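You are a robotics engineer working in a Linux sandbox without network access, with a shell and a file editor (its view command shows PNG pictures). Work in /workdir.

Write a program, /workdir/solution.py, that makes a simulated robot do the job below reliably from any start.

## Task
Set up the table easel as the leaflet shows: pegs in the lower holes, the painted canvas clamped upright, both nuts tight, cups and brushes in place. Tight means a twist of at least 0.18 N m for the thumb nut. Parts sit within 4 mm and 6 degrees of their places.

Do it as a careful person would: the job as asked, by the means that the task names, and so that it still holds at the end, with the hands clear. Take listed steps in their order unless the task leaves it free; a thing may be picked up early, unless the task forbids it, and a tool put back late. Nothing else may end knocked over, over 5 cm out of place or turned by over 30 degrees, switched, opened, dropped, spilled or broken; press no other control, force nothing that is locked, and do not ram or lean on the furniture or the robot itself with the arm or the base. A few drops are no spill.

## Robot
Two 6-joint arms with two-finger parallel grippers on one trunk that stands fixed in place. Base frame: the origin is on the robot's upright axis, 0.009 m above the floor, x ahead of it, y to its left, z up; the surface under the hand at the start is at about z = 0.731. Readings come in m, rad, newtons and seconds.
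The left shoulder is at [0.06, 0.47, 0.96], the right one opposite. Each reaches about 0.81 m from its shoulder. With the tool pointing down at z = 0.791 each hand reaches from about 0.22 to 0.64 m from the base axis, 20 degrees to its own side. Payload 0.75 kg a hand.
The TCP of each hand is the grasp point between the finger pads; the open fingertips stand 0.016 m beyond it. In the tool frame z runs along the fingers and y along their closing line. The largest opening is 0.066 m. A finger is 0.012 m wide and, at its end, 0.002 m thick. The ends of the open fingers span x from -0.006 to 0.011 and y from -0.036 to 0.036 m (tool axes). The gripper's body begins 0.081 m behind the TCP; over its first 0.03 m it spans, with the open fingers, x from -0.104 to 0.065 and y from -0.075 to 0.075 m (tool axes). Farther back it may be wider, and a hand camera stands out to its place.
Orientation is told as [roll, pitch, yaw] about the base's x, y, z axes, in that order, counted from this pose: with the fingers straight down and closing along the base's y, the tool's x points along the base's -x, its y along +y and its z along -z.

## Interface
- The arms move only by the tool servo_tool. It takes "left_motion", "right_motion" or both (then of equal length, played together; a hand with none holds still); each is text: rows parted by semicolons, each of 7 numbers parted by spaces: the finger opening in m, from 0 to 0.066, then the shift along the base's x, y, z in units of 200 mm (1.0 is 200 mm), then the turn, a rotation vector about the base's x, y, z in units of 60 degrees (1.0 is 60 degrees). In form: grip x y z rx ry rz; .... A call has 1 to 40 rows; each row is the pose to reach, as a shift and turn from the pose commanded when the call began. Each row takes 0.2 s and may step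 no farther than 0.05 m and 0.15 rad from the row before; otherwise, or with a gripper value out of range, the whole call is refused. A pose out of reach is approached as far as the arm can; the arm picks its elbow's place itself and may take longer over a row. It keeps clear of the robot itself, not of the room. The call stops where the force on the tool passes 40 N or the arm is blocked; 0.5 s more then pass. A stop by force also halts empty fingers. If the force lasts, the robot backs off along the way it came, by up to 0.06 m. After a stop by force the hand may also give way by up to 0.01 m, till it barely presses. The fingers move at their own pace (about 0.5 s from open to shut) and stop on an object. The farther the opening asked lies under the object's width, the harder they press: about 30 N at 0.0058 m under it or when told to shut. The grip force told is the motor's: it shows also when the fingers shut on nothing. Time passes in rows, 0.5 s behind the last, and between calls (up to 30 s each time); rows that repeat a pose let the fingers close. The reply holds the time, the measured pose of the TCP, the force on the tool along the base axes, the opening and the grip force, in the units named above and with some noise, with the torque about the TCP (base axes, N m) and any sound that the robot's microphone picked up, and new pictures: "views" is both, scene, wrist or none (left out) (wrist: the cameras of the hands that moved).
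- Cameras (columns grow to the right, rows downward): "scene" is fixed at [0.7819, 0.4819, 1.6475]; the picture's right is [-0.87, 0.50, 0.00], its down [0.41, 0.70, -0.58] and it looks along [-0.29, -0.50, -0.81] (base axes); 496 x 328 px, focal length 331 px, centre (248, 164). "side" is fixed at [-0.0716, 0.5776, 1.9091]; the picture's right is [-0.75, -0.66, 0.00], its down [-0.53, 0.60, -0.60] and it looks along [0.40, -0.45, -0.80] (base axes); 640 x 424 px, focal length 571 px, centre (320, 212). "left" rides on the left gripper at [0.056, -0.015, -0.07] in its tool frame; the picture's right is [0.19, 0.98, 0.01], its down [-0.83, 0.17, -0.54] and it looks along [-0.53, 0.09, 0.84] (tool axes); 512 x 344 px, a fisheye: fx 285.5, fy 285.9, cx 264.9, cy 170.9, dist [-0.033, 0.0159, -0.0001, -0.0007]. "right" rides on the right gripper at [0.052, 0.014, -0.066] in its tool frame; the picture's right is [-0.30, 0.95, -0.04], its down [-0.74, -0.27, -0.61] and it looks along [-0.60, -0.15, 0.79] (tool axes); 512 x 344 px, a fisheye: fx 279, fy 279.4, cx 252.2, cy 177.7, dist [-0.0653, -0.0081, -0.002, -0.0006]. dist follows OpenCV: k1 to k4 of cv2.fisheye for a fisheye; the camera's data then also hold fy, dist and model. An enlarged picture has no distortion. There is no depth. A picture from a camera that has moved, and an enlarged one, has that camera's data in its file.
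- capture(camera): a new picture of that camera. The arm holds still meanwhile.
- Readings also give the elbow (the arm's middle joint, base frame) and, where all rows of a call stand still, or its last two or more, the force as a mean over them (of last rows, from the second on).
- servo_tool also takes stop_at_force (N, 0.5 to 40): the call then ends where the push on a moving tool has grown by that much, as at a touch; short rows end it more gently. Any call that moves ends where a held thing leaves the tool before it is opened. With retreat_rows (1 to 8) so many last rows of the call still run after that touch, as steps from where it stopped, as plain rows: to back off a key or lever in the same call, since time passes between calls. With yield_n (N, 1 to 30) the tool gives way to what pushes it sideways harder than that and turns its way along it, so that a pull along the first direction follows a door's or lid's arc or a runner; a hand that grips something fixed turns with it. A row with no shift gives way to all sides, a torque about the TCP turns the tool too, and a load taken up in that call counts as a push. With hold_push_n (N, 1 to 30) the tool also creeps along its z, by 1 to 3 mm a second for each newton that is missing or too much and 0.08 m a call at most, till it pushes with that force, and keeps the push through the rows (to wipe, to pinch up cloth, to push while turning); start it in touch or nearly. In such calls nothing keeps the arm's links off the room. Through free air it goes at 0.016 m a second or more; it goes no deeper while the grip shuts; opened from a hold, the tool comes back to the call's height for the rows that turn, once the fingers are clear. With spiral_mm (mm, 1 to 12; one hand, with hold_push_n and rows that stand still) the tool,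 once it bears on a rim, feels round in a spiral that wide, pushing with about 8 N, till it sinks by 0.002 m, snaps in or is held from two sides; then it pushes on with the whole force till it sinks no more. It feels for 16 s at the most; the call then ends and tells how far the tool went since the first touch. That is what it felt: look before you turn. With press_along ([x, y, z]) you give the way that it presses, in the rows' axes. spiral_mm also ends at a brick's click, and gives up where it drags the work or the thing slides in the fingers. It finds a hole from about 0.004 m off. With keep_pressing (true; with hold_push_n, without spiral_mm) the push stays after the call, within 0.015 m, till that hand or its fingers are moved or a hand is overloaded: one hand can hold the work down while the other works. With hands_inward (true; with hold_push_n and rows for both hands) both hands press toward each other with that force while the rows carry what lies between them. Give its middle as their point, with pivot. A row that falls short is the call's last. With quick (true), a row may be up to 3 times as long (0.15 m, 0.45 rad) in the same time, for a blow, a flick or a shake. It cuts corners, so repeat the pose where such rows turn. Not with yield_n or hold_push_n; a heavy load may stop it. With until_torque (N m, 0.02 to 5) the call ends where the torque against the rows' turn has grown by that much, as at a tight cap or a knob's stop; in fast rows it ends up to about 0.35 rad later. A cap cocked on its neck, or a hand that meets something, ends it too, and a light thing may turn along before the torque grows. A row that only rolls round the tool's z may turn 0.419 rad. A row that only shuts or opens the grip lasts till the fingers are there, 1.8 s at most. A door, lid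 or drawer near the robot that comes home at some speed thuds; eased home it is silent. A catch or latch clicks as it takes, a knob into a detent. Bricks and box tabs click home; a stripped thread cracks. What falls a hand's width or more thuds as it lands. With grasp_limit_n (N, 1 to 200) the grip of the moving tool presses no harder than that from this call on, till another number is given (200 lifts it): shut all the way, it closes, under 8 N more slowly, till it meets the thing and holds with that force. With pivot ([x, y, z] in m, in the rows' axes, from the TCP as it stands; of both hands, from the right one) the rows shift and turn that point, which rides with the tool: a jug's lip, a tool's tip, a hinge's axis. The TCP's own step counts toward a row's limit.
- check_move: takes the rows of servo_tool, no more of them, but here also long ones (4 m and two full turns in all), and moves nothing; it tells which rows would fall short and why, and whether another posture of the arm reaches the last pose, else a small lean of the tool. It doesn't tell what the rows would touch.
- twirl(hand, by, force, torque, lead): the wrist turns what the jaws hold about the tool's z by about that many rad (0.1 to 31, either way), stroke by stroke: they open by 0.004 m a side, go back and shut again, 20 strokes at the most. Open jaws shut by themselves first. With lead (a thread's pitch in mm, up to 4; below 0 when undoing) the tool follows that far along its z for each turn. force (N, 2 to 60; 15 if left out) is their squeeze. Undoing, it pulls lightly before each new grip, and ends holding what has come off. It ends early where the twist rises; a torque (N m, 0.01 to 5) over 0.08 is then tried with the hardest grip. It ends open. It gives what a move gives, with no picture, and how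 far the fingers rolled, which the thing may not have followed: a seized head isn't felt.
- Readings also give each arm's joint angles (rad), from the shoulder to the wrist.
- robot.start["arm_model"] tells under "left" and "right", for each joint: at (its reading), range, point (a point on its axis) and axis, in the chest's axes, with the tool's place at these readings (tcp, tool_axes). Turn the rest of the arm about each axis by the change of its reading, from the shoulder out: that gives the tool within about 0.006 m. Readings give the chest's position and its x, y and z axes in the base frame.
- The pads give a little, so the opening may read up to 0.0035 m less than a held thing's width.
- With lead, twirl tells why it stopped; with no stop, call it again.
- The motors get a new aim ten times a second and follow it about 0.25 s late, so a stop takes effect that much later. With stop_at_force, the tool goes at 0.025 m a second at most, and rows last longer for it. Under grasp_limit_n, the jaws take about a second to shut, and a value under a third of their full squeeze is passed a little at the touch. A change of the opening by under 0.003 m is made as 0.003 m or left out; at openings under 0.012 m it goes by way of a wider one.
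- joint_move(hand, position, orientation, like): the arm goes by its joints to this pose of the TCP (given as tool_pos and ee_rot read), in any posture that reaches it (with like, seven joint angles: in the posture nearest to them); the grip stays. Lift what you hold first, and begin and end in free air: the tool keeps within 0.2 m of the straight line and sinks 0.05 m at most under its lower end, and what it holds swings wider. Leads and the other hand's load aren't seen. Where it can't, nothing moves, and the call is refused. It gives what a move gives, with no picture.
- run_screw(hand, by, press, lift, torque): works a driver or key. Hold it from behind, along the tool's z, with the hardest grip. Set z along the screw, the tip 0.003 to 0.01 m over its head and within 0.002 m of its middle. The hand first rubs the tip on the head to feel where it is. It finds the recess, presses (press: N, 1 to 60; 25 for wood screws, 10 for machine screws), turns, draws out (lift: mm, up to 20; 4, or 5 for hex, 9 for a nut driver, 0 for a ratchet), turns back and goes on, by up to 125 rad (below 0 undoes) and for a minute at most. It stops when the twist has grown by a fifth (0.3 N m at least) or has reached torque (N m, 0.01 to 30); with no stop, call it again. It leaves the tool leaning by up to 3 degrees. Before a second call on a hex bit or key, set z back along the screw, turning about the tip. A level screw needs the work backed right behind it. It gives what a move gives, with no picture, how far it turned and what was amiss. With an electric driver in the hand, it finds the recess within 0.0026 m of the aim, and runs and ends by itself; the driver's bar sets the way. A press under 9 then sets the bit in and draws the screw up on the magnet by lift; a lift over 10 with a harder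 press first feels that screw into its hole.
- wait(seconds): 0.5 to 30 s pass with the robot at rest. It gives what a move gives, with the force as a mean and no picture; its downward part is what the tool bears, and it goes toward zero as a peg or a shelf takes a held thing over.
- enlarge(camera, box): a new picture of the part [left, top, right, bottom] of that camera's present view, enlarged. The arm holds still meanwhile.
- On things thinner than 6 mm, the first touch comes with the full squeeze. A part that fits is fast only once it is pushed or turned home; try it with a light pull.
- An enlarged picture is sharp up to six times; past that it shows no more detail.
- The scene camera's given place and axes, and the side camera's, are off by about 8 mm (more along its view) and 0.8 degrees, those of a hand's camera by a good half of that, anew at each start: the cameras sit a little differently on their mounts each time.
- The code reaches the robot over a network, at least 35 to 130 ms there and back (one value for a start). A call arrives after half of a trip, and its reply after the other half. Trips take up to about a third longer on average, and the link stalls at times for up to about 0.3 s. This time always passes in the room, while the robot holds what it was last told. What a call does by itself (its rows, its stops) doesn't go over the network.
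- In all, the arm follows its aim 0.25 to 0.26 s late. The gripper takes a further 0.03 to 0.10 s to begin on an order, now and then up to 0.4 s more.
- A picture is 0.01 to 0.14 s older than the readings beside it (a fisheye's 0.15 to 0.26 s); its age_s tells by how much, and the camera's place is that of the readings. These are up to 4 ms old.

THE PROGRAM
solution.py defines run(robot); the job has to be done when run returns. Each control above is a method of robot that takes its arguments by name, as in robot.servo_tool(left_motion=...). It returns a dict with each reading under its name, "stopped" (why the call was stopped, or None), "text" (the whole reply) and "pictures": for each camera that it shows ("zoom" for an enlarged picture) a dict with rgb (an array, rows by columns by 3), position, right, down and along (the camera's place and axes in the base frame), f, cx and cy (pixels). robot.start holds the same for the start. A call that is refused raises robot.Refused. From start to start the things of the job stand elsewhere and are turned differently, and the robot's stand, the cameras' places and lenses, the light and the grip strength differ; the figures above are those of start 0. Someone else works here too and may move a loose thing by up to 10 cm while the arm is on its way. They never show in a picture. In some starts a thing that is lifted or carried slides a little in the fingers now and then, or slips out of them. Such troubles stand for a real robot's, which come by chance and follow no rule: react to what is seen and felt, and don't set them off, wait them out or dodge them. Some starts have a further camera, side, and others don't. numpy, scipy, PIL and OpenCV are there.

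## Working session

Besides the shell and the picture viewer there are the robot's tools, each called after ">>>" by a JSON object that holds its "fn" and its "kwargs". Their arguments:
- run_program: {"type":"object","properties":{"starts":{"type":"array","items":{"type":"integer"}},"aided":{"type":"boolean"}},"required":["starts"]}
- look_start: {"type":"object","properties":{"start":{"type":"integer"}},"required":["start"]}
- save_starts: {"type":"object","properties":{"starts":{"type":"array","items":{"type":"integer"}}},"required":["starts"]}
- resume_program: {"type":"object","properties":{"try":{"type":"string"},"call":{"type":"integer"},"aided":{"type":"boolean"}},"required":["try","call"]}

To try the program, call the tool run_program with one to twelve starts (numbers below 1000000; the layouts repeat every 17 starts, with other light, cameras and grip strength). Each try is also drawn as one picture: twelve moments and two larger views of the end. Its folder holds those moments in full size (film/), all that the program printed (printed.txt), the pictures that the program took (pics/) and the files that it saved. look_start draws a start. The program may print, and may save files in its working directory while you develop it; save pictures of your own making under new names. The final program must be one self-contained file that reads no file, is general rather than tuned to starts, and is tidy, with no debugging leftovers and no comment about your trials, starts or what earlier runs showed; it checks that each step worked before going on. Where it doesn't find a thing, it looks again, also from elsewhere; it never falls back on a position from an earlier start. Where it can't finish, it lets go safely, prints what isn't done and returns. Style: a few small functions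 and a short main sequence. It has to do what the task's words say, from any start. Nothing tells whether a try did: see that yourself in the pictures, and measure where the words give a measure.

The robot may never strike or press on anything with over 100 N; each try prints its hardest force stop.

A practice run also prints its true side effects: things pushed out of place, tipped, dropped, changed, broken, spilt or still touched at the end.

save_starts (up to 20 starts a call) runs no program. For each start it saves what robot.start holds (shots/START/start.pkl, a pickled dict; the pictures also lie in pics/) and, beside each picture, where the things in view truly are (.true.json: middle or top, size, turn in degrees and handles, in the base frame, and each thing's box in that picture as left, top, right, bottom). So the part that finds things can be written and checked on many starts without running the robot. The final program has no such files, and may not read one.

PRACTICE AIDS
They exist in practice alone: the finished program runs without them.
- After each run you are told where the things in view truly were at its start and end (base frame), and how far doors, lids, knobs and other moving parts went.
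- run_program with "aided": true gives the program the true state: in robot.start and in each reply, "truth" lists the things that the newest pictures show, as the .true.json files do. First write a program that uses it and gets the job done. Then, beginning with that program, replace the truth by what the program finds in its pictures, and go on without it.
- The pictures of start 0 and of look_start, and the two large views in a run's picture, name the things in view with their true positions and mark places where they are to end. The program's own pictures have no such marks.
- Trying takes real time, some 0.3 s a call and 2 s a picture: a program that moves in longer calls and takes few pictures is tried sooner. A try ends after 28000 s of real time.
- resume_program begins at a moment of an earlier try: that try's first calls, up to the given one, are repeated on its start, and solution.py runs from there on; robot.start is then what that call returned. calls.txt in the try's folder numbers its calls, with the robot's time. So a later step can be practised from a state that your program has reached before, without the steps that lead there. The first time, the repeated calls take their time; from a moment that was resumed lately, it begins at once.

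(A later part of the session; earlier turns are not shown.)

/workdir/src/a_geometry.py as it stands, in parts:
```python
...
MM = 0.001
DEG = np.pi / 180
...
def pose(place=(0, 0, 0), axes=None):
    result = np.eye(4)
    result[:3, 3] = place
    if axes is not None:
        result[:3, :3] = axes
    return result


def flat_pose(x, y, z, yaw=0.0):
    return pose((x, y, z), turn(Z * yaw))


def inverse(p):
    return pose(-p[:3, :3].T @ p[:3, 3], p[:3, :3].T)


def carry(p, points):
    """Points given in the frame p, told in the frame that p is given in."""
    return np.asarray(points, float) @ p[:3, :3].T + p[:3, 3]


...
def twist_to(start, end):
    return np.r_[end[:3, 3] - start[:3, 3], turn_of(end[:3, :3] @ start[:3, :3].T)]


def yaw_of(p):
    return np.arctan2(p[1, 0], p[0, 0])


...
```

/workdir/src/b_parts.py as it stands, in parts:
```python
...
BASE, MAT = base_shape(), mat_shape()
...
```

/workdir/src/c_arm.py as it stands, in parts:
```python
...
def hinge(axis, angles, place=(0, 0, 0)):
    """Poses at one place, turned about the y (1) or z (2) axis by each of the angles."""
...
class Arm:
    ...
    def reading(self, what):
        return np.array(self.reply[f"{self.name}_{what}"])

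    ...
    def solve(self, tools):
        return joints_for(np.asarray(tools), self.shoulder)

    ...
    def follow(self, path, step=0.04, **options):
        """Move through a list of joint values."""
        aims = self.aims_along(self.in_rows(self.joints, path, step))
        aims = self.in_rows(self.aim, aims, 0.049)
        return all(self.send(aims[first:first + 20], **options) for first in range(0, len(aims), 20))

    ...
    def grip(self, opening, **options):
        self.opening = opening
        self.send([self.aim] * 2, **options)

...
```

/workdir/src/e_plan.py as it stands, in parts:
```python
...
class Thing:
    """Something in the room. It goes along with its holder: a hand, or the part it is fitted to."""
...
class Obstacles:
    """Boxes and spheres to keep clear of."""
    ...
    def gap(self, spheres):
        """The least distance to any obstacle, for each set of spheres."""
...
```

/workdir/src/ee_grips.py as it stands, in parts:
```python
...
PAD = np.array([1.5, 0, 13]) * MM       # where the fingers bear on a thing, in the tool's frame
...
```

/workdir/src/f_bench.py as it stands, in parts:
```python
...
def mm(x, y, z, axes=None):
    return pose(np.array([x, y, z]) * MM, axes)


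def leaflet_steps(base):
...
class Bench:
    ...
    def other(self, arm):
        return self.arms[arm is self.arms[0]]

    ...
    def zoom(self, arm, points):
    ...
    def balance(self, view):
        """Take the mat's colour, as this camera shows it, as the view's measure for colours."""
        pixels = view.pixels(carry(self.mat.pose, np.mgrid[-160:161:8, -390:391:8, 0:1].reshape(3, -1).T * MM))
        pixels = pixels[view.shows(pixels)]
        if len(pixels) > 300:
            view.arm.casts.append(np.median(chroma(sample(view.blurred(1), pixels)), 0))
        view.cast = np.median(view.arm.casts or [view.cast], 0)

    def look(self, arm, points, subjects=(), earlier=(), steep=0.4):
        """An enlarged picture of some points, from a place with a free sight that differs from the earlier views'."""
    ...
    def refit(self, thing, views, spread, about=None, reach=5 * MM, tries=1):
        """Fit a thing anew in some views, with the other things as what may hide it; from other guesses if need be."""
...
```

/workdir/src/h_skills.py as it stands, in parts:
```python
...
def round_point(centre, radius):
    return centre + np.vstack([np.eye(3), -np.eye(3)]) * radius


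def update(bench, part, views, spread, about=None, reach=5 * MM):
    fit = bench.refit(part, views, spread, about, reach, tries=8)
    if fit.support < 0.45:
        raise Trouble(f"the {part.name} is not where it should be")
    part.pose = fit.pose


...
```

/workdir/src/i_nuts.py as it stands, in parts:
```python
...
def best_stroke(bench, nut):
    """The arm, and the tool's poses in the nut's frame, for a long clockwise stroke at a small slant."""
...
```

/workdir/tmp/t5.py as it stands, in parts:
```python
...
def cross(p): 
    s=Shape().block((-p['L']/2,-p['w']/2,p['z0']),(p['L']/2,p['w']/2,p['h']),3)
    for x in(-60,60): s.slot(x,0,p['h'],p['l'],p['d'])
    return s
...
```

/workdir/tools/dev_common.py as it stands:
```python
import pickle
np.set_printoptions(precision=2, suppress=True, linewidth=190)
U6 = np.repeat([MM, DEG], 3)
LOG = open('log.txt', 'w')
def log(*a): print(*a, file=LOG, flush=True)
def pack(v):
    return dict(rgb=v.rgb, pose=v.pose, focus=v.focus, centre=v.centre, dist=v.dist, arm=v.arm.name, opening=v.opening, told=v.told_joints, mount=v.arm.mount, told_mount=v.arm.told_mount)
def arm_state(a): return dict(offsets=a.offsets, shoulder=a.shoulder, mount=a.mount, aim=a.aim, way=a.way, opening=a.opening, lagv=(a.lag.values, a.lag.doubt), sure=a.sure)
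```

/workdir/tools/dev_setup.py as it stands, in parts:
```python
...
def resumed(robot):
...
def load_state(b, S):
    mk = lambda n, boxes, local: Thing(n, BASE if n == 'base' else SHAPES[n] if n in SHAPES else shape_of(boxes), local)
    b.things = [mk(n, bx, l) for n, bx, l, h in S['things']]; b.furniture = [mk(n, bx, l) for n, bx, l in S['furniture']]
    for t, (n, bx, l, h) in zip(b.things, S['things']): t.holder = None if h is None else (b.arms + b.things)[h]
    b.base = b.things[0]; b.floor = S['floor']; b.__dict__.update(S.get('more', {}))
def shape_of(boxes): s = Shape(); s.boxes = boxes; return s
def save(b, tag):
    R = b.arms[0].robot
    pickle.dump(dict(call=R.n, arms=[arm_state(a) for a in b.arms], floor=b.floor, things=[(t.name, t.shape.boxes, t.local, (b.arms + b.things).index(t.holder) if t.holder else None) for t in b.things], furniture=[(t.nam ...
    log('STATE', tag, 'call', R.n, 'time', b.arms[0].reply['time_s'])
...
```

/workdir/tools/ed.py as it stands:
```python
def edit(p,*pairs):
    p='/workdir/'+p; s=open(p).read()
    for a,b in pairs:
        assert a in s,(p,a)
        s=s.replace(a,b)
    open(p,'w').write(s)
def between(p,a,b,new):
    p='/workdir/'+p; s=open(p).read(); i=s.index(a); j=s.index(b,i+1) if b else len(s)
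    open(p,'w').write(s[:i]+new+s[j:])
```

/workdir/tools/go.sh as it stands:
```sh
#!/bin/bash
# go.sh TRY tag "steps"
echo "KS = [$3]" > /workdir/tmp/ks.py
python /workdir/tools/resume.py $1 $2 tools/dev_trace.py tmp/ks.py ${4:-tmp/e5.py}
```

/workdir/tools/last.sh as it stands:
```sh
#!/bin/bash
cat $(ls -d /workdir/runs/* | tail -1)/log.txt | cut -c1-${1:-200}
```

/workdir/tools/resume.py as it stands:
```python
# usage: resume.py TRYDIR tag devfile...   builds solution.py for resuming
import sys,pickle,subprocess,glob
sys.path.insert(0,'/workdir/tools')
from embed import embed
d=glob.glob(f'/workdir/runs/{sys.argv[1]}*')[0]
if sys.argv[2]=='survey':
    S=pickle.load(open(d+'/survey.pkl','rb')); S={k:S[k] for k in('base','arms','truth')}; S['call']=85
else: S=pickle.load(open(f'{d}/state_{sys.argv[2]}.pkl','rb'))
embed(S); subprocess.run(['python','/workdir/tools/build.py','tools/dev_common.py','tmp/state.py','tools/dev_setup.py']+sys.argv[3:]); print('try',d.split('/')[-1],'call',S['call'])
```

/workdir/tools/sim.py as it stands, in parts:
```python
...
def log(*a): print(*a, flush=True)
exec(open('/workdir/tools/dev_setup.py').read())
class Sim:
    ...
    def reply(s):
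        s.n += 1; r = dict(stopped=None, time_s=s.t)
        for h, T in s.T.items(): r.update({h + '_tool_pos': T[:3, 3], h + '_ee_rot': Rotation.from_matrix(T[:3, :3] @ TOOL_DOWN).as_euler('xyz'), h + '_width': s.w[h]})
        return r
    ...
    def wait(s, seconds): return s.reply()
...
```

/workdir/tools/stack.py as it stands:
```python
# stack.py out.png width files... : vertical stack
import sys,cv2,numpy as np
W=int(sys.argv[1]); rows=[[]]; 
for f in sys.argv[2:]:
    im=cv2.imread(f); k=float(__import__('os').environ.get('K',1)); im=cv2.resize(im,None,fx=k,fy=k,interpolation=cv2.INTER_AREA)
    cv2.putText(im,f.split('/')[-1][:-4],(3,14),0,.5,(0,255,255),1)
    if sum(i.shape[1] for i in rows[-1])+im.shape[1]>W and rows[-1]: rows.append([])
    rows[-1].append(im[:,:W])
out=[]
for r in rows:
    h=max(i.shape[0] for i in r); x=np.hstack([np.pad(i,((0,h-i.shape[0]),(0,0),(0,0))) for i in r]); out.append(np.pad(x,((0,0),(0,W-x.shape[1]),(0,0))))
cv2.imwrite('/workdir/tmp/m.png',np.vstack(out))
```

```bash
cd /workdir && python - <<'E'
import sys; sys.path.insert(0,'/workdir/tools')
from ed import *
edit('tools/dev_setup.py',("s.boxes = boxes;","s.boxes = [x[:2] for x in boxes];"),("BASE if n == 'base' else","BASE if n == 'base' else MAT if n == 'mat' else"),
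("b.__dict__.update(S.get('more', {}))\n","""b.__dict__.update(S.get('more', {})); b.unexplored = []
    if b.furniture[0].name != 'mat': b.furniture.insert(0, Thing('mat', MAT, flat_pose(.505, -.036, b.floor, -3 * DEG)))
    b.mat = b.furniture[0]
"""))
edit('tools/dev_common.py',("sure=a.sure","sure=a.sure, casts=a.casts"))
edit('src/f_bench.py',("""        pixels = view.pixels(carry(self.mat.pose, np.mgrid[-160:161:8, -390:391:8, 0:1].reshape(3, -1).T * MM))
""","""        places = carry(self.mat.pose, np.mgrid[-160:161:8, -390:391:8, 0:1].reshape(3, -1).T * MM)
        pixels = view.pixels(places[Obstacles(self.things).gap(np.insert(places, 3, 0, 1)[:, None]) > 0.015])
"""))
E
cat > tmp/e4.py <<'E'
def run(robot):
    b = resumed(robot); seat = leaflet_steps(b.base)[9]; nut = next(t for t in b.things if t.name == 'nut')
    p = carry(inverse(seat.pose), nut.pose[:3, 3]); nut.pose = seat.pose @ mm(0, 0, 7)
    A, tools = best_stroke(b, nut); nut.pose = seat.pose @ pose(p * (1, 1, 0) + Z * MM); N = nut.pose
    O = b.other(A); pts = round_point(carry(N, Z * .005), .025); b.look(O, pts, [nut], steep=.3)
    def note(tag):
        r = A.robot.wait(seconds=.5); A.reply.update(r)
        T, F = A.reading('ft_torque'), A.reading('wrist_force')
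        f = b.refit(nut, [b.zoom(O, pts)], [.002, .002, .001, .002, .002, .3], tries=4); nut.pose = f.pose
        log('N', tag, 'w', round(A.reading('width') / MM, 1), A.reading('grasp_force'), 'Tz', round(T @ A.pose[:3, 2], 3), 'Tx', round(T @ A.pose[:3, 0], 3), 'Ta', round((T + np.cross(A.pose[:3, 3] - N[:3, 3], F)) @ N[:3, 2], 3), F, carry(inverse(seat.pose) @ A.pose, PAD) / MM, round(twist_to(N @ tools[0], A.pose)[3:] @ N[:3, 2] / DEG), 'nut', carry(inverse(seat.pose), f.pose[:3, 3]) / MM, round(yaw_of(inverse(seat.pose) @ f.pose) / DEG % 30), round(f.support, 2))
    fine = hinge(2, -np.arange(11) * 10 * DEG) @ tools[0]
    for k in range(3):
        path = A.solve(N @ fine)
        A.follow(path[::-1]); note('open'); A.grip(0, grasp_limit_n=12); note('shut')
        for q in path[1:]:
            A.follow([q], .025); note('')
        A.grip(.036); save(b, 'k%d' % k)
E
tools/go.sh 032 k19 "" tmp/e4.py
```

```text
1828 lines
try 032_start0 call 849
```

>>> {"fn": "resume_program", "kwargs": {"try": "032_start0", "call": 849}}

```text
start 0: the program crashed; ended at 1516 s after 101 calls; force stops 0; side effects: easel nut0 is still touched; picture: runs/037_start0/film.png
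truly, at the start (base frame, m): easel base middle [0.469, -0.031, 0.768], turned -83.0 degrees; easel upright middle [0.635, 0.056, 0.854], turned 87.0 degrees; rest peg middle [0.364, -0.325, 0.754], turned -155.0 degrees; easel upright middle [0.603, -0.083, 0.854], turned 98.0 degrees; rest peg middle [0.355, 0.012, 0.754], turned 116.0 degrees; cross rail middle [0.375, 0.284, 0.744], turned 65.0 degrees; picture ledge middle [0.467, 0.24, 0.747], turned 76.0 degrees; top clamp middle [0.567, 0.263, 0.747], turned -106.0 degrees; head rail middle [0.663, 0.224, 0.743], turned -98.0 degrees; painted canvas middle [0.623, -0.319, 0.787], turned 87.0 degrees; dipper cup middle [0.415, -0.284, 0.756], turned 107.0 degrees; dipper cup middle [0.499, -0.517, 0.75], turned -92.0 degrees; blue stencil brush middle [0.53, -0.293, 0.797], turned -135.0 degrees; green stencil brush middle [0.514, -0.401, 0.792], turned -108.0 degrees; yellow stencil brush middle [0.503, -0.238, 0.787], turned -61.0 degrees; thumb nut middle [0.336, -0.142, 0.744], turned -28.0 degrees
truly, at the end (base frame, m): easel base middle [0.476, -0.033, 0.768], turned -87.0 degrees; easel upright middle [0.488, 0.026, 0.879], turned 93.0 degrees; easel upright middle [0.495, -0.094, 0.877], turned 93.0 degrees; cross rail middle [0.479, -0.033, 0.803], turned 93.0 degrees; picture ledge middle [0.474, -0.034, 0.838], turned -87.0 degrees; top clamp middle [0.497, -0.035, 0.943], turned -86.0 degrees; head rail middle [0.51, -0.035, 0.977], turned -86.0 degrees; painted canvas middle [0.48, -0.035, 0.891], turned -87.0 degrees; dipper cup middle [0.416, -0.284, 0.756], turned 107.0 degrees; dipper cup middle [0.499, -0.517, 0.75], turned -92.0 degrees; blue stencil brush middle [0.53, -0.293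, 0.797], turned -135.0 degrees; green stencil brush middle [0.514, -0.401, 0.792], turned -108.0 degrees; yellow stencil brush middle [0.503, -0.238, 0.787], turned -61.0 degrees; thumb nut middle [0.507, 0.025, 0.992], turned -79.0 degrees; thumb nut middle [0.477, -0.286, 0.744], turned 77.0 degrees; easel project board middle [0.505, -0.036, 0.74], turned -93.0 degrees
Traceback (most recent call last):
  File "solution.py", line 1826, in run
    A.follow([q], .025); note('')
                         ~~~~^^^^
  File "solution.py", line 1819, in note
    f = b.refit(nut, [b.zoom(O, pts)], [.002, .002, .001, .002, .002, .3], tries=4); nut.pose = f.pose
  File "solution.py", line 1776, in refit
    log(' ', SHOTS[0], tag, th.name, 'moved', twist_to(th.pose, f.pose) / U6, 'sup', round(f.support, 2), f.count); return f
                                              ~~~~~~~~^^^^^^^^^^^^^^^^^
  File "solution.py", line 60, in twist_to
    return np.r_[end[:3, 3] - start[:3, 3], turn_of(end[:3, :3] @ start[:3, :3].T)]
                                            ~~~~~~~^^^^^^^^^^^^^^^^^^^^^^^^^^^^^^^
  File "solution.py", line 24, in turn_of
    return Rotation.from_matrix(matrix[:3, :3]).as_rotvec()
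           ~~~~~~~~~~~~~~~~~~~~^^^^^^^^^^^^^^^^
  File "scipy/spatial/transform/_rotation.pyx", line 1143, in scipy.spatial.transform._rotation.Rotation.from_matrix
ValueError: Non-positive determinant (left-handed or null coordinate frame) in rotation matrix 0: [[8.17e+23 1.56e+23 2.44e+24]
 [1.56e+23 2.97e+22 4.65e+23]
 [2.44e+24 4.65e+23 7.28e+24]].
```

```bash
cd /workdir && tools/last.sh 170 | grep -E "^N|CALL"
```

```text
N open w 35.7 0.0 Tz -0.001 Tx 0.066 Ta -0.092 [-2.4  4.6 -0.7] [-3.15  1.52  9.18] 0 nut [-1.92  1.36  0.9 ] 29 0.49
N shut w 26.4 11.6 Tz -0.04 Tx 0.05 Ta -0.047 [-2.1  3.9 -0.7] [-2.78  1.77  9.32] 0 nut [-4.97  2.13  3.83] 14 0.51
N  w 26.4 11.5 Tz -0.016 Tx -0.076 Ta 0.114 [ 2.5 -4.9  1. ] [-2.55  1.11  9.13] -10 nut [-0.05 -0.86  2.62] 19 0.59
N  w 26.4 11.4 Tz 0.009 Tx -0.093 Ta 0.099 [ 2.8 -4.5  0.6] [-1.66  1.7   9.05] -20 nut [ 0.43 -0.35  2.33] 14 0.72
N  w 26.4 11.4 Tz -0.033 Tx -0.108 Ta 0.128 [ 3.  -3.9 -0.1] [-1.76  1.31  8.99] -30 nut [ 0.35 -0.26  2.16] 20 0.73
N  w 26.4 11.6 Tz 0.032 Tx -0.081 Ta 0.053 [ 3.2 -3.7  0.8] [-1.87  1.82  9.05] -40 nut [0.24 0.07 2.08] 19 0.71
N  w 26.4 11.5 Tz 0.065 Tx -0.108 Ta 0.034 [ 3.2 -2.6 -0.9] [-1.42  2.34  8.99] -50 nut [0.32 0.61 1.94] 15 0.72
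N  w 26.4 11.9 Tz 0.033 Tx -0.136 Ta 0.088 [-2.3  1.   0. ] [-1.1   1.94  9.05] -60 nut [0.37 0.53 1.76] 6 0.65
N  w 26.4 11.6 Tz 0.017 Tx -0.158 Ta 0.113 [-2.7  2.5 -0.5] [-2.01  1.26  8.88] -70 nut [-0.01 -0.05  1.79] 7 0.65
N  w 26.4 10.7 Tz 0.036 Tx -0.131 Ta 0.1 [-3.8  2.3  1.1] [-2.24  1.24  8.91] -80 nut [0.11 0.2  1.64] 9 0.75
N  w 25.8 11.2 Tz -0.075 Tx -0.019 Ta 0.095 [-3.9  3.  -0.3] [-1.77  2.33  8.99] -90 nut [0.12 0.86 1.61] 8 0.83
N  w 25.8 12.2 Tz -0.162 Tx -0.076 Ta 0.188 [-2.8  0.6 -0.4] [-1.78  1.84  8.83] -100 nut [-0.3   0.53  1.49] 3 0.82
N open w 35.7 0.1 Tz 0.017 Tx 0.076 Ta -0.111 [-2.5  4.6 -1.1] [-2.31  1.82  9.12] 0 nut [0.01 0.69 1.4 ] 5 0.46
N shut w 26.1 11.6 Tz 0.026 Tx 0.015 Ta -0.073 [-3.1  4.5  0.4] [-2.38  1.49  9.48] 0 nut [ 2.49 -2.49  1.16] 22 0.55
N  w 25.8 10.6 Tz -0.124 Tx -0.099 Ta 0.191 [ 2.3 -3.9  0.7] [-2.13  1.72  9.22] -10 nut [ 2.44 -2.71  1.17] 26 0.59
N  w 26.4 12.5 Tz -0.064 Tx -0.174 Ta 0.213 [ 4.  -5.6 -0.4] [-1.72  2.01  9.38] -20 nut [ 2.   -2.77  1.41] 23 0.44
N  w 26.1 11.8 Tz -0.016 Tx -0.082 Ta 0.097 [ 2.2 -3.7  0.1] [-0.87  1.85  9.28] -30 nut [ 2.39 -1.73  1.48] 30 0.57
N  w 25.8 10.9 Tz -0.049 Tx -0.152 Ta 0.151 [ 1.7 -1.7  0. ] [-1.53  1.59  9.25] -40 nut [ 2.94 -1.7   1.26] 28 0.39
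N  w 26.1 11.5 Tz 0.007 Tx -0.145 Ta 0.116 [ 0.4 -2.   2.1] [-2.95  2.21  9.55] -50 nut [ 3.14 -1.36  1.13] 28 0.39
N  w 25.2 11.9 Tz -0.002 Tx -0.094 Ta 0.101 [-5.5  5.7  0.9] [-4.82  3.23  9.93] -60 nut [ 3.02 -1.7   1.19] 11 0.36
N  w 25.2 11.2 Tz 0.022 Tx -0.178 Ta 0.171 [-4.2  5.2  1.6] [-6.36  6.08 10.97] -70 nut [ 3.02 -1.7   1.19] 20 0.0
N  w 23.2 11.2 Tz 0.003 Tx -0.07 Ta 0.149 [-5.5  6.4  0. ] [-7.95  8.24 11.57] -80 nut [ 3.02 -1.7   1.19] 7 0.0
```

```bash
cd /workdir && ls runs/037_start0/pics | head -5; K=0.5 python tools/stack.py 1540 $(ls runs/037_start0/pics/*zoom*.png | head -24)
```

```text
1000_zoom.json
1000_zoom.png
1005_zoom.json
1005_zoom.png
1009_zoom.json
```

View /workdir/tmp/m.png

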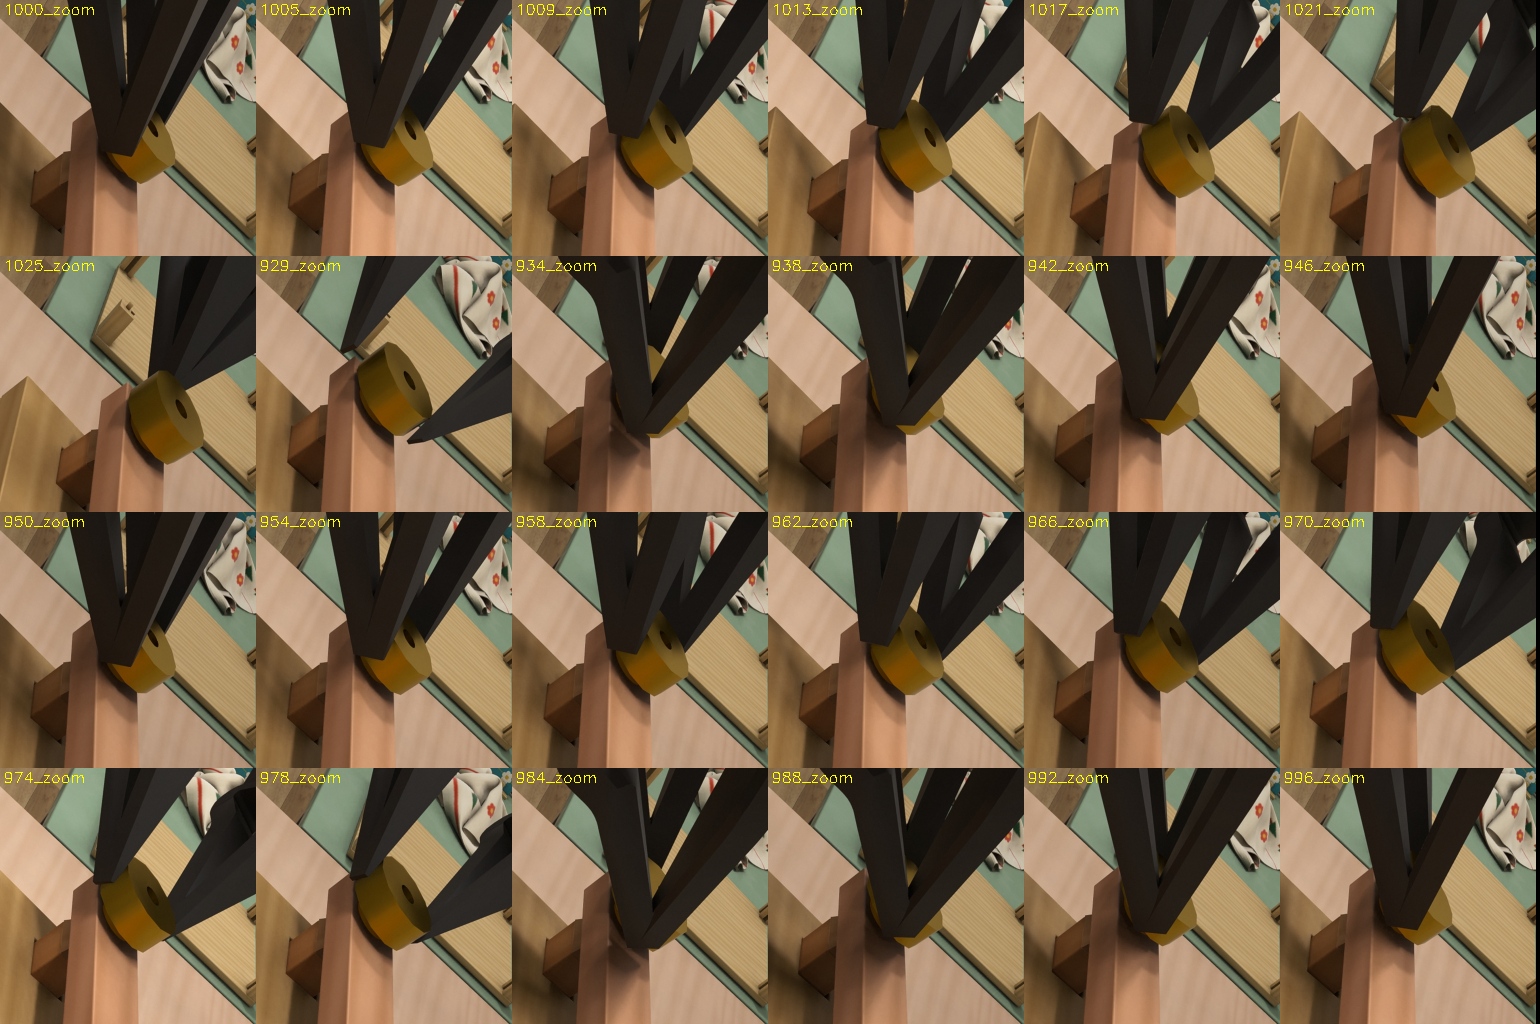

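```bash
cd /workdir && ls && wc -l src/* && cat src/a_geometry.py src/b_parts.py
```

```text
pics
runs
shots
solution.py
src
start0
tmp
tools
  241 src/a_geometry.py
  101 src/b_parts.py
  246 src/c_arm.py
  235 src/d_vision.py
  150 src/e_plan.py
  179 src/ee_grips.py
  263 src/f_bench.py
  102 src/g_search.py
  170 src/h_skills.py
   15 src/i_nuts.py
 1702 total
import functools
import time

import cv2
import numpy as np
from scipy.optimize import least_squares
from scipy.spatial.distance import cdist
from scipy.spatial.transform import Rotation

MM = 0.001
DEG = np.pi / 180
X, Y, Z = np.eye(3)


# ---------------------------------------------------------------- poses

def turn(vector):
    """Rotation matrix of a rotation vector."""
    return cv2.Rodrigues(np.asarray(vector, float))[0]


def turn_of(matrix):
    """Rotation vector of a rotation matrix."""
    return Rotation.from_matrix(matrix[:3, :3]).as_rotvec()


def pose(place=(0, 0, 0), axes=None):
    result = np.eye(4)
    result[:3, 3] = place
    if axes is not None:
        result[:3, :3] = axes
    return result


def flat_pose(x, y, z, yaw=0.0):
    return pose((x, y, z), turn(Z * yaw))


def inverse(p):
    return pose(-p[:3, :3].T @ p[:3, 3], p[:3, :3].T)


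def carry(p, points):
    """Points given in the frame p, told in the frame that p is given in."""
    return np.asarray(points, float) @ p[:3, :3].T + p[:3, 3]


def shifted(p, shift):
    return pose(p[:3, 3] + shift, p[:3, :3])


def nudged(p, twist, about=None):
    """p turned by twist[3:] about a point (its origin if none), then shifted by twist[:3]."""
    about = p[:3, 3] if about is None else about
    r = turn(twist[3:])
    return pose(r @ (p[:3, 3] - about) + about + twist[:3], r @ p[:3, :3])


def twist_to(start, end):
    return np.r_[end[:3, 3] - start[:3, 3], turn_of(end[:3, :3] @ start[:3, :3].T)]


def yaw_of(p):
    return np.arctan2(p[1, 0], p[0, 0])


def norm(v):
    return np.linalg.norm(v, axis=-1)


def unit(v):
    v = np.asarray(v, float)
    return v / (norm(v)[..., None] + 1e-12)


def wrapped(angle, period=2 * np.pi):
    return (angle + period / 2) % period - period / 2


# ---------------------------------------------------------------- shapes

class Shape:
    """A part as a camera sees it (points on its edges) and as boxes that fill it. Built in mm."""

    def __init__(self):
        self.rows = np.zeros((0, 17))   # point, tangent, two face normals, radius, dark side, weight
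        self.boxes = []                 # middle and half sizes of boxes that hold it
        self.cores = []                 # the same of boxes that it fills
        self.spots = np.zeros((0, 3))   # where it has a telling colour
        self.blunt = 0.4 * MM           # how far its edges may seem to lie from these
        self.tint = None                # how that colour departs from the mat's

    def edge(self, a, b, face, other=None, dark=(0, 0, 0), radius=0.0, gap=3.0):
        a, b = np.array(a, float), np.array(b, float)
        count = max(1, int(round(norm(b - a) / gap)))
        points = a + (b - a) * ((np.arange(count) + 0.5) / count)[:, None]
        rest = np.r_[unit(b - a), face, face if other is None else other, radius * MM, dark, 6 / (count + 5)]
        self.rows = np.vstack([self.rows, np.c_[points * MM, np.tile(rest, (count, 1))]])
        return self

    def solid(self, low, high, filled=1):
        low, high = np.array([low, high], float) * MM
        self.boxes.append((pose((low + high) / 2), (high - low) / 2))
        self.cores.append((pose((low + high) / 2), (high - low) / 2 * filled))
        return self

    def join(self, other, at):
        rows = other.rows.copy()
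        rows[:, :3] = carry(at, rows[:, :3])
        for column in (3, 6, 9, 13):
            rows[:, column:column + 3] = rows[:, column:column + 3] @ at[:3, :3].T
        self.rows = np.vstack([self.rows, rows])
        self.boxes += [(at @ middle, half) for middle, half in other.boxes]
        self.cores += [(at @ middle, half) for middle, half in other.cores]
        self.spots, self.tint = carry(at, other.spots), other.tint
        return self

    def coloured(self, tint, radii, *heights):
        angles = np.arange(6) * 60 * DEG
        self.spots = np.array([(*np.multiply(radii, (np.cos(a), np.sin(a))), z) for a in angles for z in heights]) * MM
        self.tint = tint
        return self

    def prism(self, section, x0, x1, gap=4.0):
        """Edges of a bar along x whose section runs counter-clockwise in (y, z)."""
        corners = np.c_[np.zeros(len(section)), section]
        ahead = np.roll(corners, -1, 0)
        faces = np.cross(unit(ahead - corners), X)
        for a, b, face, before in zip(corners, ahead, faces, np.roll(faces, 1, 0)):
            self.edge(a + X * x0, a + X * x1, face, before, gap=gap * 1.5)
            self.edge(a + X * x0, b + X * x0, face, -X, gap=gap / 2)
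            self.edge(a + X * x1, b + X * x1, face, X, gap=gap / 2)
        return self

    def block(self, low, high, gap=4.0):
        (x0, y0, z0), (x1, y1, z1) = low, high
        return self.prism([(y0, z0), (y1, z0), (y1, z1), (y0, z1)], x0, x1, gap).solid(low, high)

    def slot(self, x, y, z, length, width, dark=True):
        """A rectangle in a level face: the rim of a hole, unless it isn't dark inside."""
        corners = np.array([(-1, -1, 0), (1, -1, 0), (1, 1, 0), (-1, 1, 0)]) * (length / 2, width / 2, 0)
        for a, b in zip(corners, np.roll(corners, -1, 0)):
            self.edge(a + (x, y, z), b + (x, y, z), Z, dark=-unit(a + b) * dark, gap=1.5)
        return self

    def ring(self, centre, radius, face=Z, wall=False, dark=False, count=20):
        """A circle in a face: the rim of a hole, or with wall that of a cylinder's end."""
        u = unit(np.cross(face, (0.3, 0.5, 0.8)))
        v = np.cross(face, u)
        for angle in np.arange(count) * 2 * np.pi / count:
            out = u * np.cos(angle) + v * np.sin(angle)
            point, tangent = np.array(centre) + out * radius, np.cross(face, out) * 0.1
            self.edge(point - tangent, point + tangent, face, out if wall else face, -out * dark)
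        return self

    def rod(self, z0, z1, radius, gap=2.0):
        """A cylinder along z, with both its flanks."""
        for side in (radius, -radius):
            self.edge((0, 0, z0 + 1.5), (0, 0, z1 - 1.5), Z, radius=side, gap=gap)
        return self.solid((-radius, -radius, z0), (radius, radius, z1), (0.7, 0.7, 1))

    def outline(self, eye):
        """Edge points that face an eye (in the part's frame): point, tangent, dark side, weight."""
        point, tangent, face, other, radius, dark, weight = np.split(self.rows, [3, 6, 9, 12, 13, 16], 1)
        sight = unit(eye - point)
        point = point + radius * unit(np.cross(tangent, sight))
        less, more = np.sort([(face * sight).sum(1), (other * sight).sum(1)], 0)
        keep = ((less > 0.15) | (less * more < 0) | (radius[:, 0] != 0)) & (norm(np.cross(tangent, sight)) > 0.2)
        return point[keep], tangent[keep], dark[keep], weight[keep, 0]

    def hides(self, eye, points, grow=-0.3 * MM):
        """Which points (in the part's frame) lie behind the part, seen from the eye."""
        hidden = np.zeros(len(points), bool)
        for middle, half in self.cores:
            start = carry(inverse(middle), eye)
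            sight = (points - eye) @ middle[:3, :3] + 1e-12
            a, b = (-half - grow - start) / sight, (half + grow - start) / sight
            enter, leave = np.minimum(a, b).max(1), np.maximum(a, b).min(1)
            hidden |= (enter < leave) & (enter < 1) & (leave > 0)
        return hidden


# ---------------------------------------------------------------- pictures

class View:
    """A picture, its lens and the pose of its camera."""

    def __init__(self, picture):
        self.rgb = np.ascontiguousarray(picture["rgb"])
        u, _, v = np.linalg.svd(np.array([picture["right"], picture["down"], picture["along"]]).T)
        self.pose = pose(picture["position"], u @ v)
        self.focus = np.array([picture["f"], picture.get("fy", picture["f"])])
        self.centre = np.array([picture["cx"], picture["cy"]]) - 0.5
        self.dist = np.array(picture["dist"]) if picture.get("model") == "fisheye" else None
        self.size = np.array(self.rgb.shape[1::-1])
        self.free = np.ones(self.rgb.shape[:2], np.uint8)
        self.cast = np.zeros(2)         # the mat's colour in this picture

    def bend(self, angle):
        return angle * (1 + np.polyval(np.r_[self.dist[::-1], 0], angle ** 2))

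    def pixels(self, points):
        local = (np.asarray(points) - self.pose[:3, 3]) @ self.pose[:3, :3]
        if self.dist is None:
            flat = local[..., :2] / np.maximum(local[..., 2:], 1e-6)
        else:
            off = norm(local[..., :2]) + 1e-12
            angle = np.arctan2(off, local[..., 2])
            flat = local[..., :2] * (np.where(angle < 1.2, self.bend(angle), 9) / off)[..., None]
        return flat * self.focus + self.centre

    def rays(self, pixels):
        flat = (np.asarray(pixels, float) - self.centre) / self.focus
        off = norm(flat) + 1e-12
        if self.dist is None:
            angle = np.arctan(off)
        else:
            table = np.linspace(0, 1.3, 600)
            angle = np.interp(off, self.bend(table), table)
        local = np.concatenate([flat * (np.sin(angle) / off)[..., None], np.cos(angle)[..., None]], -1)
        return local @ self.pose[:3, :3].T

    def blurred(self, sigma):
        return blur(self, round(3 * np.log2(max(sigma / 0.7, 1))))

    def shows(self, pixels):
        return sample(self.free, pixels, cv2.INTER_NEAREST, cv2.BORDER_CONSTANT) > 0


@functools.lru_cache(24)
def blur(view, grade):
    return cv2.GaussianBlur(np.float32(view.rgb), (0, 0), 0.7 * 2 ** (grade / 3))


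def sample(image, pixels, how=cv2.INTER_LINEAR, border=cv2.BORDER_REPLICATE):
    """The image's values at an array of (column, row) places."""
    flat = np.clip(pixels, -1e4, 1e4).reshape(-1, 2).astype(np.float32)
    count = len(flat)
    grid = np.resize(flat, (count // 1024 + 1, 1024, 2)) if count else np.zeros((1, 1, 2), np.float32)
    values = cv2.remap(image, grid, None, how, borderMode=border)
    return values.reshape((-1,) + image.shape[2:])[:count].reshape(pixels.shape[:-1] + image.shape[2:])


# ---------------------------------------------------------------- the kit (mm)
# A part's frame: x along the easel toward its brush end, y toward its back, z up from the part's foot.

FEET, PLATE, SOCKET_FLOOR, SOCKET_HEIGHT = 1.3, 20.2, 2.6, 38
SOCKETS = [pose(np.array([x, -5.6, PLATE]) * MM, turn(-X * 10 * DEG)) for x in (-60, 60)]
CUP_PLACES = [(-122, -35), (-122, 35)]
BRUSH_PLACES = {"yellow brush": (126, -46), "green brush": (126, 0), "blue brush": (126, 46)}
PEG_HOLES, SHOULDER, STUD_TIP = (59, 99), 212.2, 235


def base_shape():
    shape = Shape().block((-148, -75, 0), (148, 75, PLATE), gap=5)
    socket = Shape().prism([(-16.8, -3), (16.8, 3), (16.8, SOCKET_HEIGHT), (-16.8, SOCKET_HEIGHT)], -18.85, 18.85, 3)
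    socket.solid((-18.85, -16.8, 0), (18.85, 16.8, SOCKET_HEIGHT)).slot(0, 0, SOCKET_HEIGHT, 18.2, 14.1)
    for place in SOCKETS:
        shape.join(socket, place)
    for place in CUP_PLACES:
        shape.ring((*place, PLATE), 17.0, dark=True, count=40)
    for place in BRUSH_PLACES.values():
        shape.ring((*place, PLATE), 5.9, dark=True)
    return shape


def upright_shape():
    shape = Shape().block((-8.9, -6.9, 0), (8.9, 6.9, 204.5), 3).rod(SHOULDER, STUD_TIP, 3, gap=1.5)
    shape.solid((-6.6, -4.5, 204.5), (6.6, 4.5, SHOULDER))
    shape.slot(0, 0, SHOULDER, 13.2, 9, dark=False).ring((0, 0, STUD_TIP), 2, wall=True, count=10)
    for height in PEG_HOLES:
        for side in (1, -1):
            shape.ring((0, 6.9 * side, height), 2.9, Y * side, dark=True)
    return shape


def rail_shape(section, solids, holes_at, top):
    shape = Shape().prism(section, -87.8, 87.8, 3)
    for y0, y1, z0, z1 in solids:
        shape.solid((-87.8, y0, z0), (87.8, y1, z1))
    return shape.slot(-60, holes_at, top, 19.6, 15.6).slot(60, holes_at, top, 19.6, 15.6)


def head_rail_shape():
    shape = Shape().block((-77.9, -10.9, 0), (77.9, 10.9, 11.9), 3)
    return shape.ring((-60, 0, 11.9), 4.45, dark=True).ring((60, 0, 11.9), 4.45, dark=True)


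def peg_shape():
    shape = Shape().rod(0, 16, 3, gap=1).rod(16, 34, 7, gap=1).coloured((0.55, -0.05), 3, 21, 28)
    return shape.ring((0, 0, 0), 2.5, -Z, True, count=10).ring((0, 0, 16), 7, -Z, True).ring((0, 0, 34), 5.5, Z, True)


def nut_shape():
    corners = [(13.5 * np.cos(angle), 13.5 * np.sin(angle)) for angle in np.arange(12) * 30 * DEG]
    shape = Shape().join(Shape().prism(corners, 4, 15, 4), pose(axes=turn(-Y * 90 * DEG)))
    shape.coloured((0.08, 0.45), 8, 14)
    return shape.ring((0, 0, 15), 3.3, dark=True).solid((-13.3, -13.3, 0), (13.3, 13.3, 15), (0.7, 0.7, 1))


def cup_shape():
    shape = Shape().rod(0, 38, 16.8).ring((0, 0, 0.7), 16.3, -Z, True, count=40)
    shape.ring((0, 0, 1.3), 15.7, count=40).blunt = 0.8 * MM
    shape.cores = [(flat_pose(0, 0, 19 * MM, angle) @ pose(X * 15.9 * MM), np.array([0.5, 4.5, 19]) * MM)
                   for angle in np.arange(12) * 30 * DEG]
    return shape.ring((0, 0, 38), 17.4, Z, True, count=40).coloured((-0.15, -0.23), 9, 35)


def brush_shape(height, radius, tint):
    shape = Shape().rod(0, height - 36, 6).rod(height - 29, height - 13, radius).ring((0, 0, 0.5), 5.5, -Z, True)
    shape.ring((0, 0, height - 36), 6, -Z, True).ring((0, 0, height), radius + 0.6, Z, True)
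    shape.coloured(tint, 1, *range(21, height - 36, 14))
    return shape.solid((-radius, -radius, height - 36), (radius, radius, height), (0.7, 0.7, 1))


def mat_shape():
    """The project board with the holders that are fixed on it: x away from the robot, z up from its face."""
    shape = Shape().block((-170, -400, -6), (170, 400, 0), 8)
    for x, ys, depth, width in ((125, (100, -40), 30, 34), (35, (-210, -275, -340), 28, 28),
                                (-135, (-200, -255), 22, 22), (135, (-275,), 28, 166)):
        for y in ys:
            shape.block((x - depth / 2, y - width / 2, 0), (x + depth / 2, y + width / 2, 12), 10)
    return shape


BASE, MAT = base_shape(), mat_shape()
SHAPES = {
    "upright": upright_shape(),
    "cross rail": rail_shape([(-14, 0), (14, 0), (14, 13.9), (-14, 13.9)], [(-14, 14, 0, 13.9)], 0, 13.9),
    "ledge": rail_shape([(-24, 0), (24, 0), (24, 13.9), (-14, 13.9), (-14, 20.8), (-24, 20.8)],
                        [(-24, 24, 0, 13.9), (-24, -14, 0, 20.8)], 10, 13.9),
    "clamp": rail_shape([(-22.4, 0), (-16.4, 0), (-16.4, 6), (16.5, 6), (16.5, 0), (22.4, 0), (22.4, 19.9), (-22.4, 19.9)],
                        [(-22.4, 22.4, 6, 19.9), (-22.4, -16.4, 0, 8), (16.5, 22.4, 0, 8)], 6.5, 19.9),
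    "head rail": head_rail_shape(),
    "peg": peg_shape(),
    "canvas": Shape().block((-74.8, -6, 0), (74.8, 6, 100), 3).coloured((-0.12, -0.17), (60, 0), 98),
    "nut": nut_shape(),
    "cup": cup_shape(),
    "yellow brush": brush_shape(101, 5, (0.14, 0.55)),
    "green brush": brush_shape(111, 6.5, (-0.5, 0.25)),
    "blue brush": brush_shape(121, 8, (-0.36, -0.52)),
}
```

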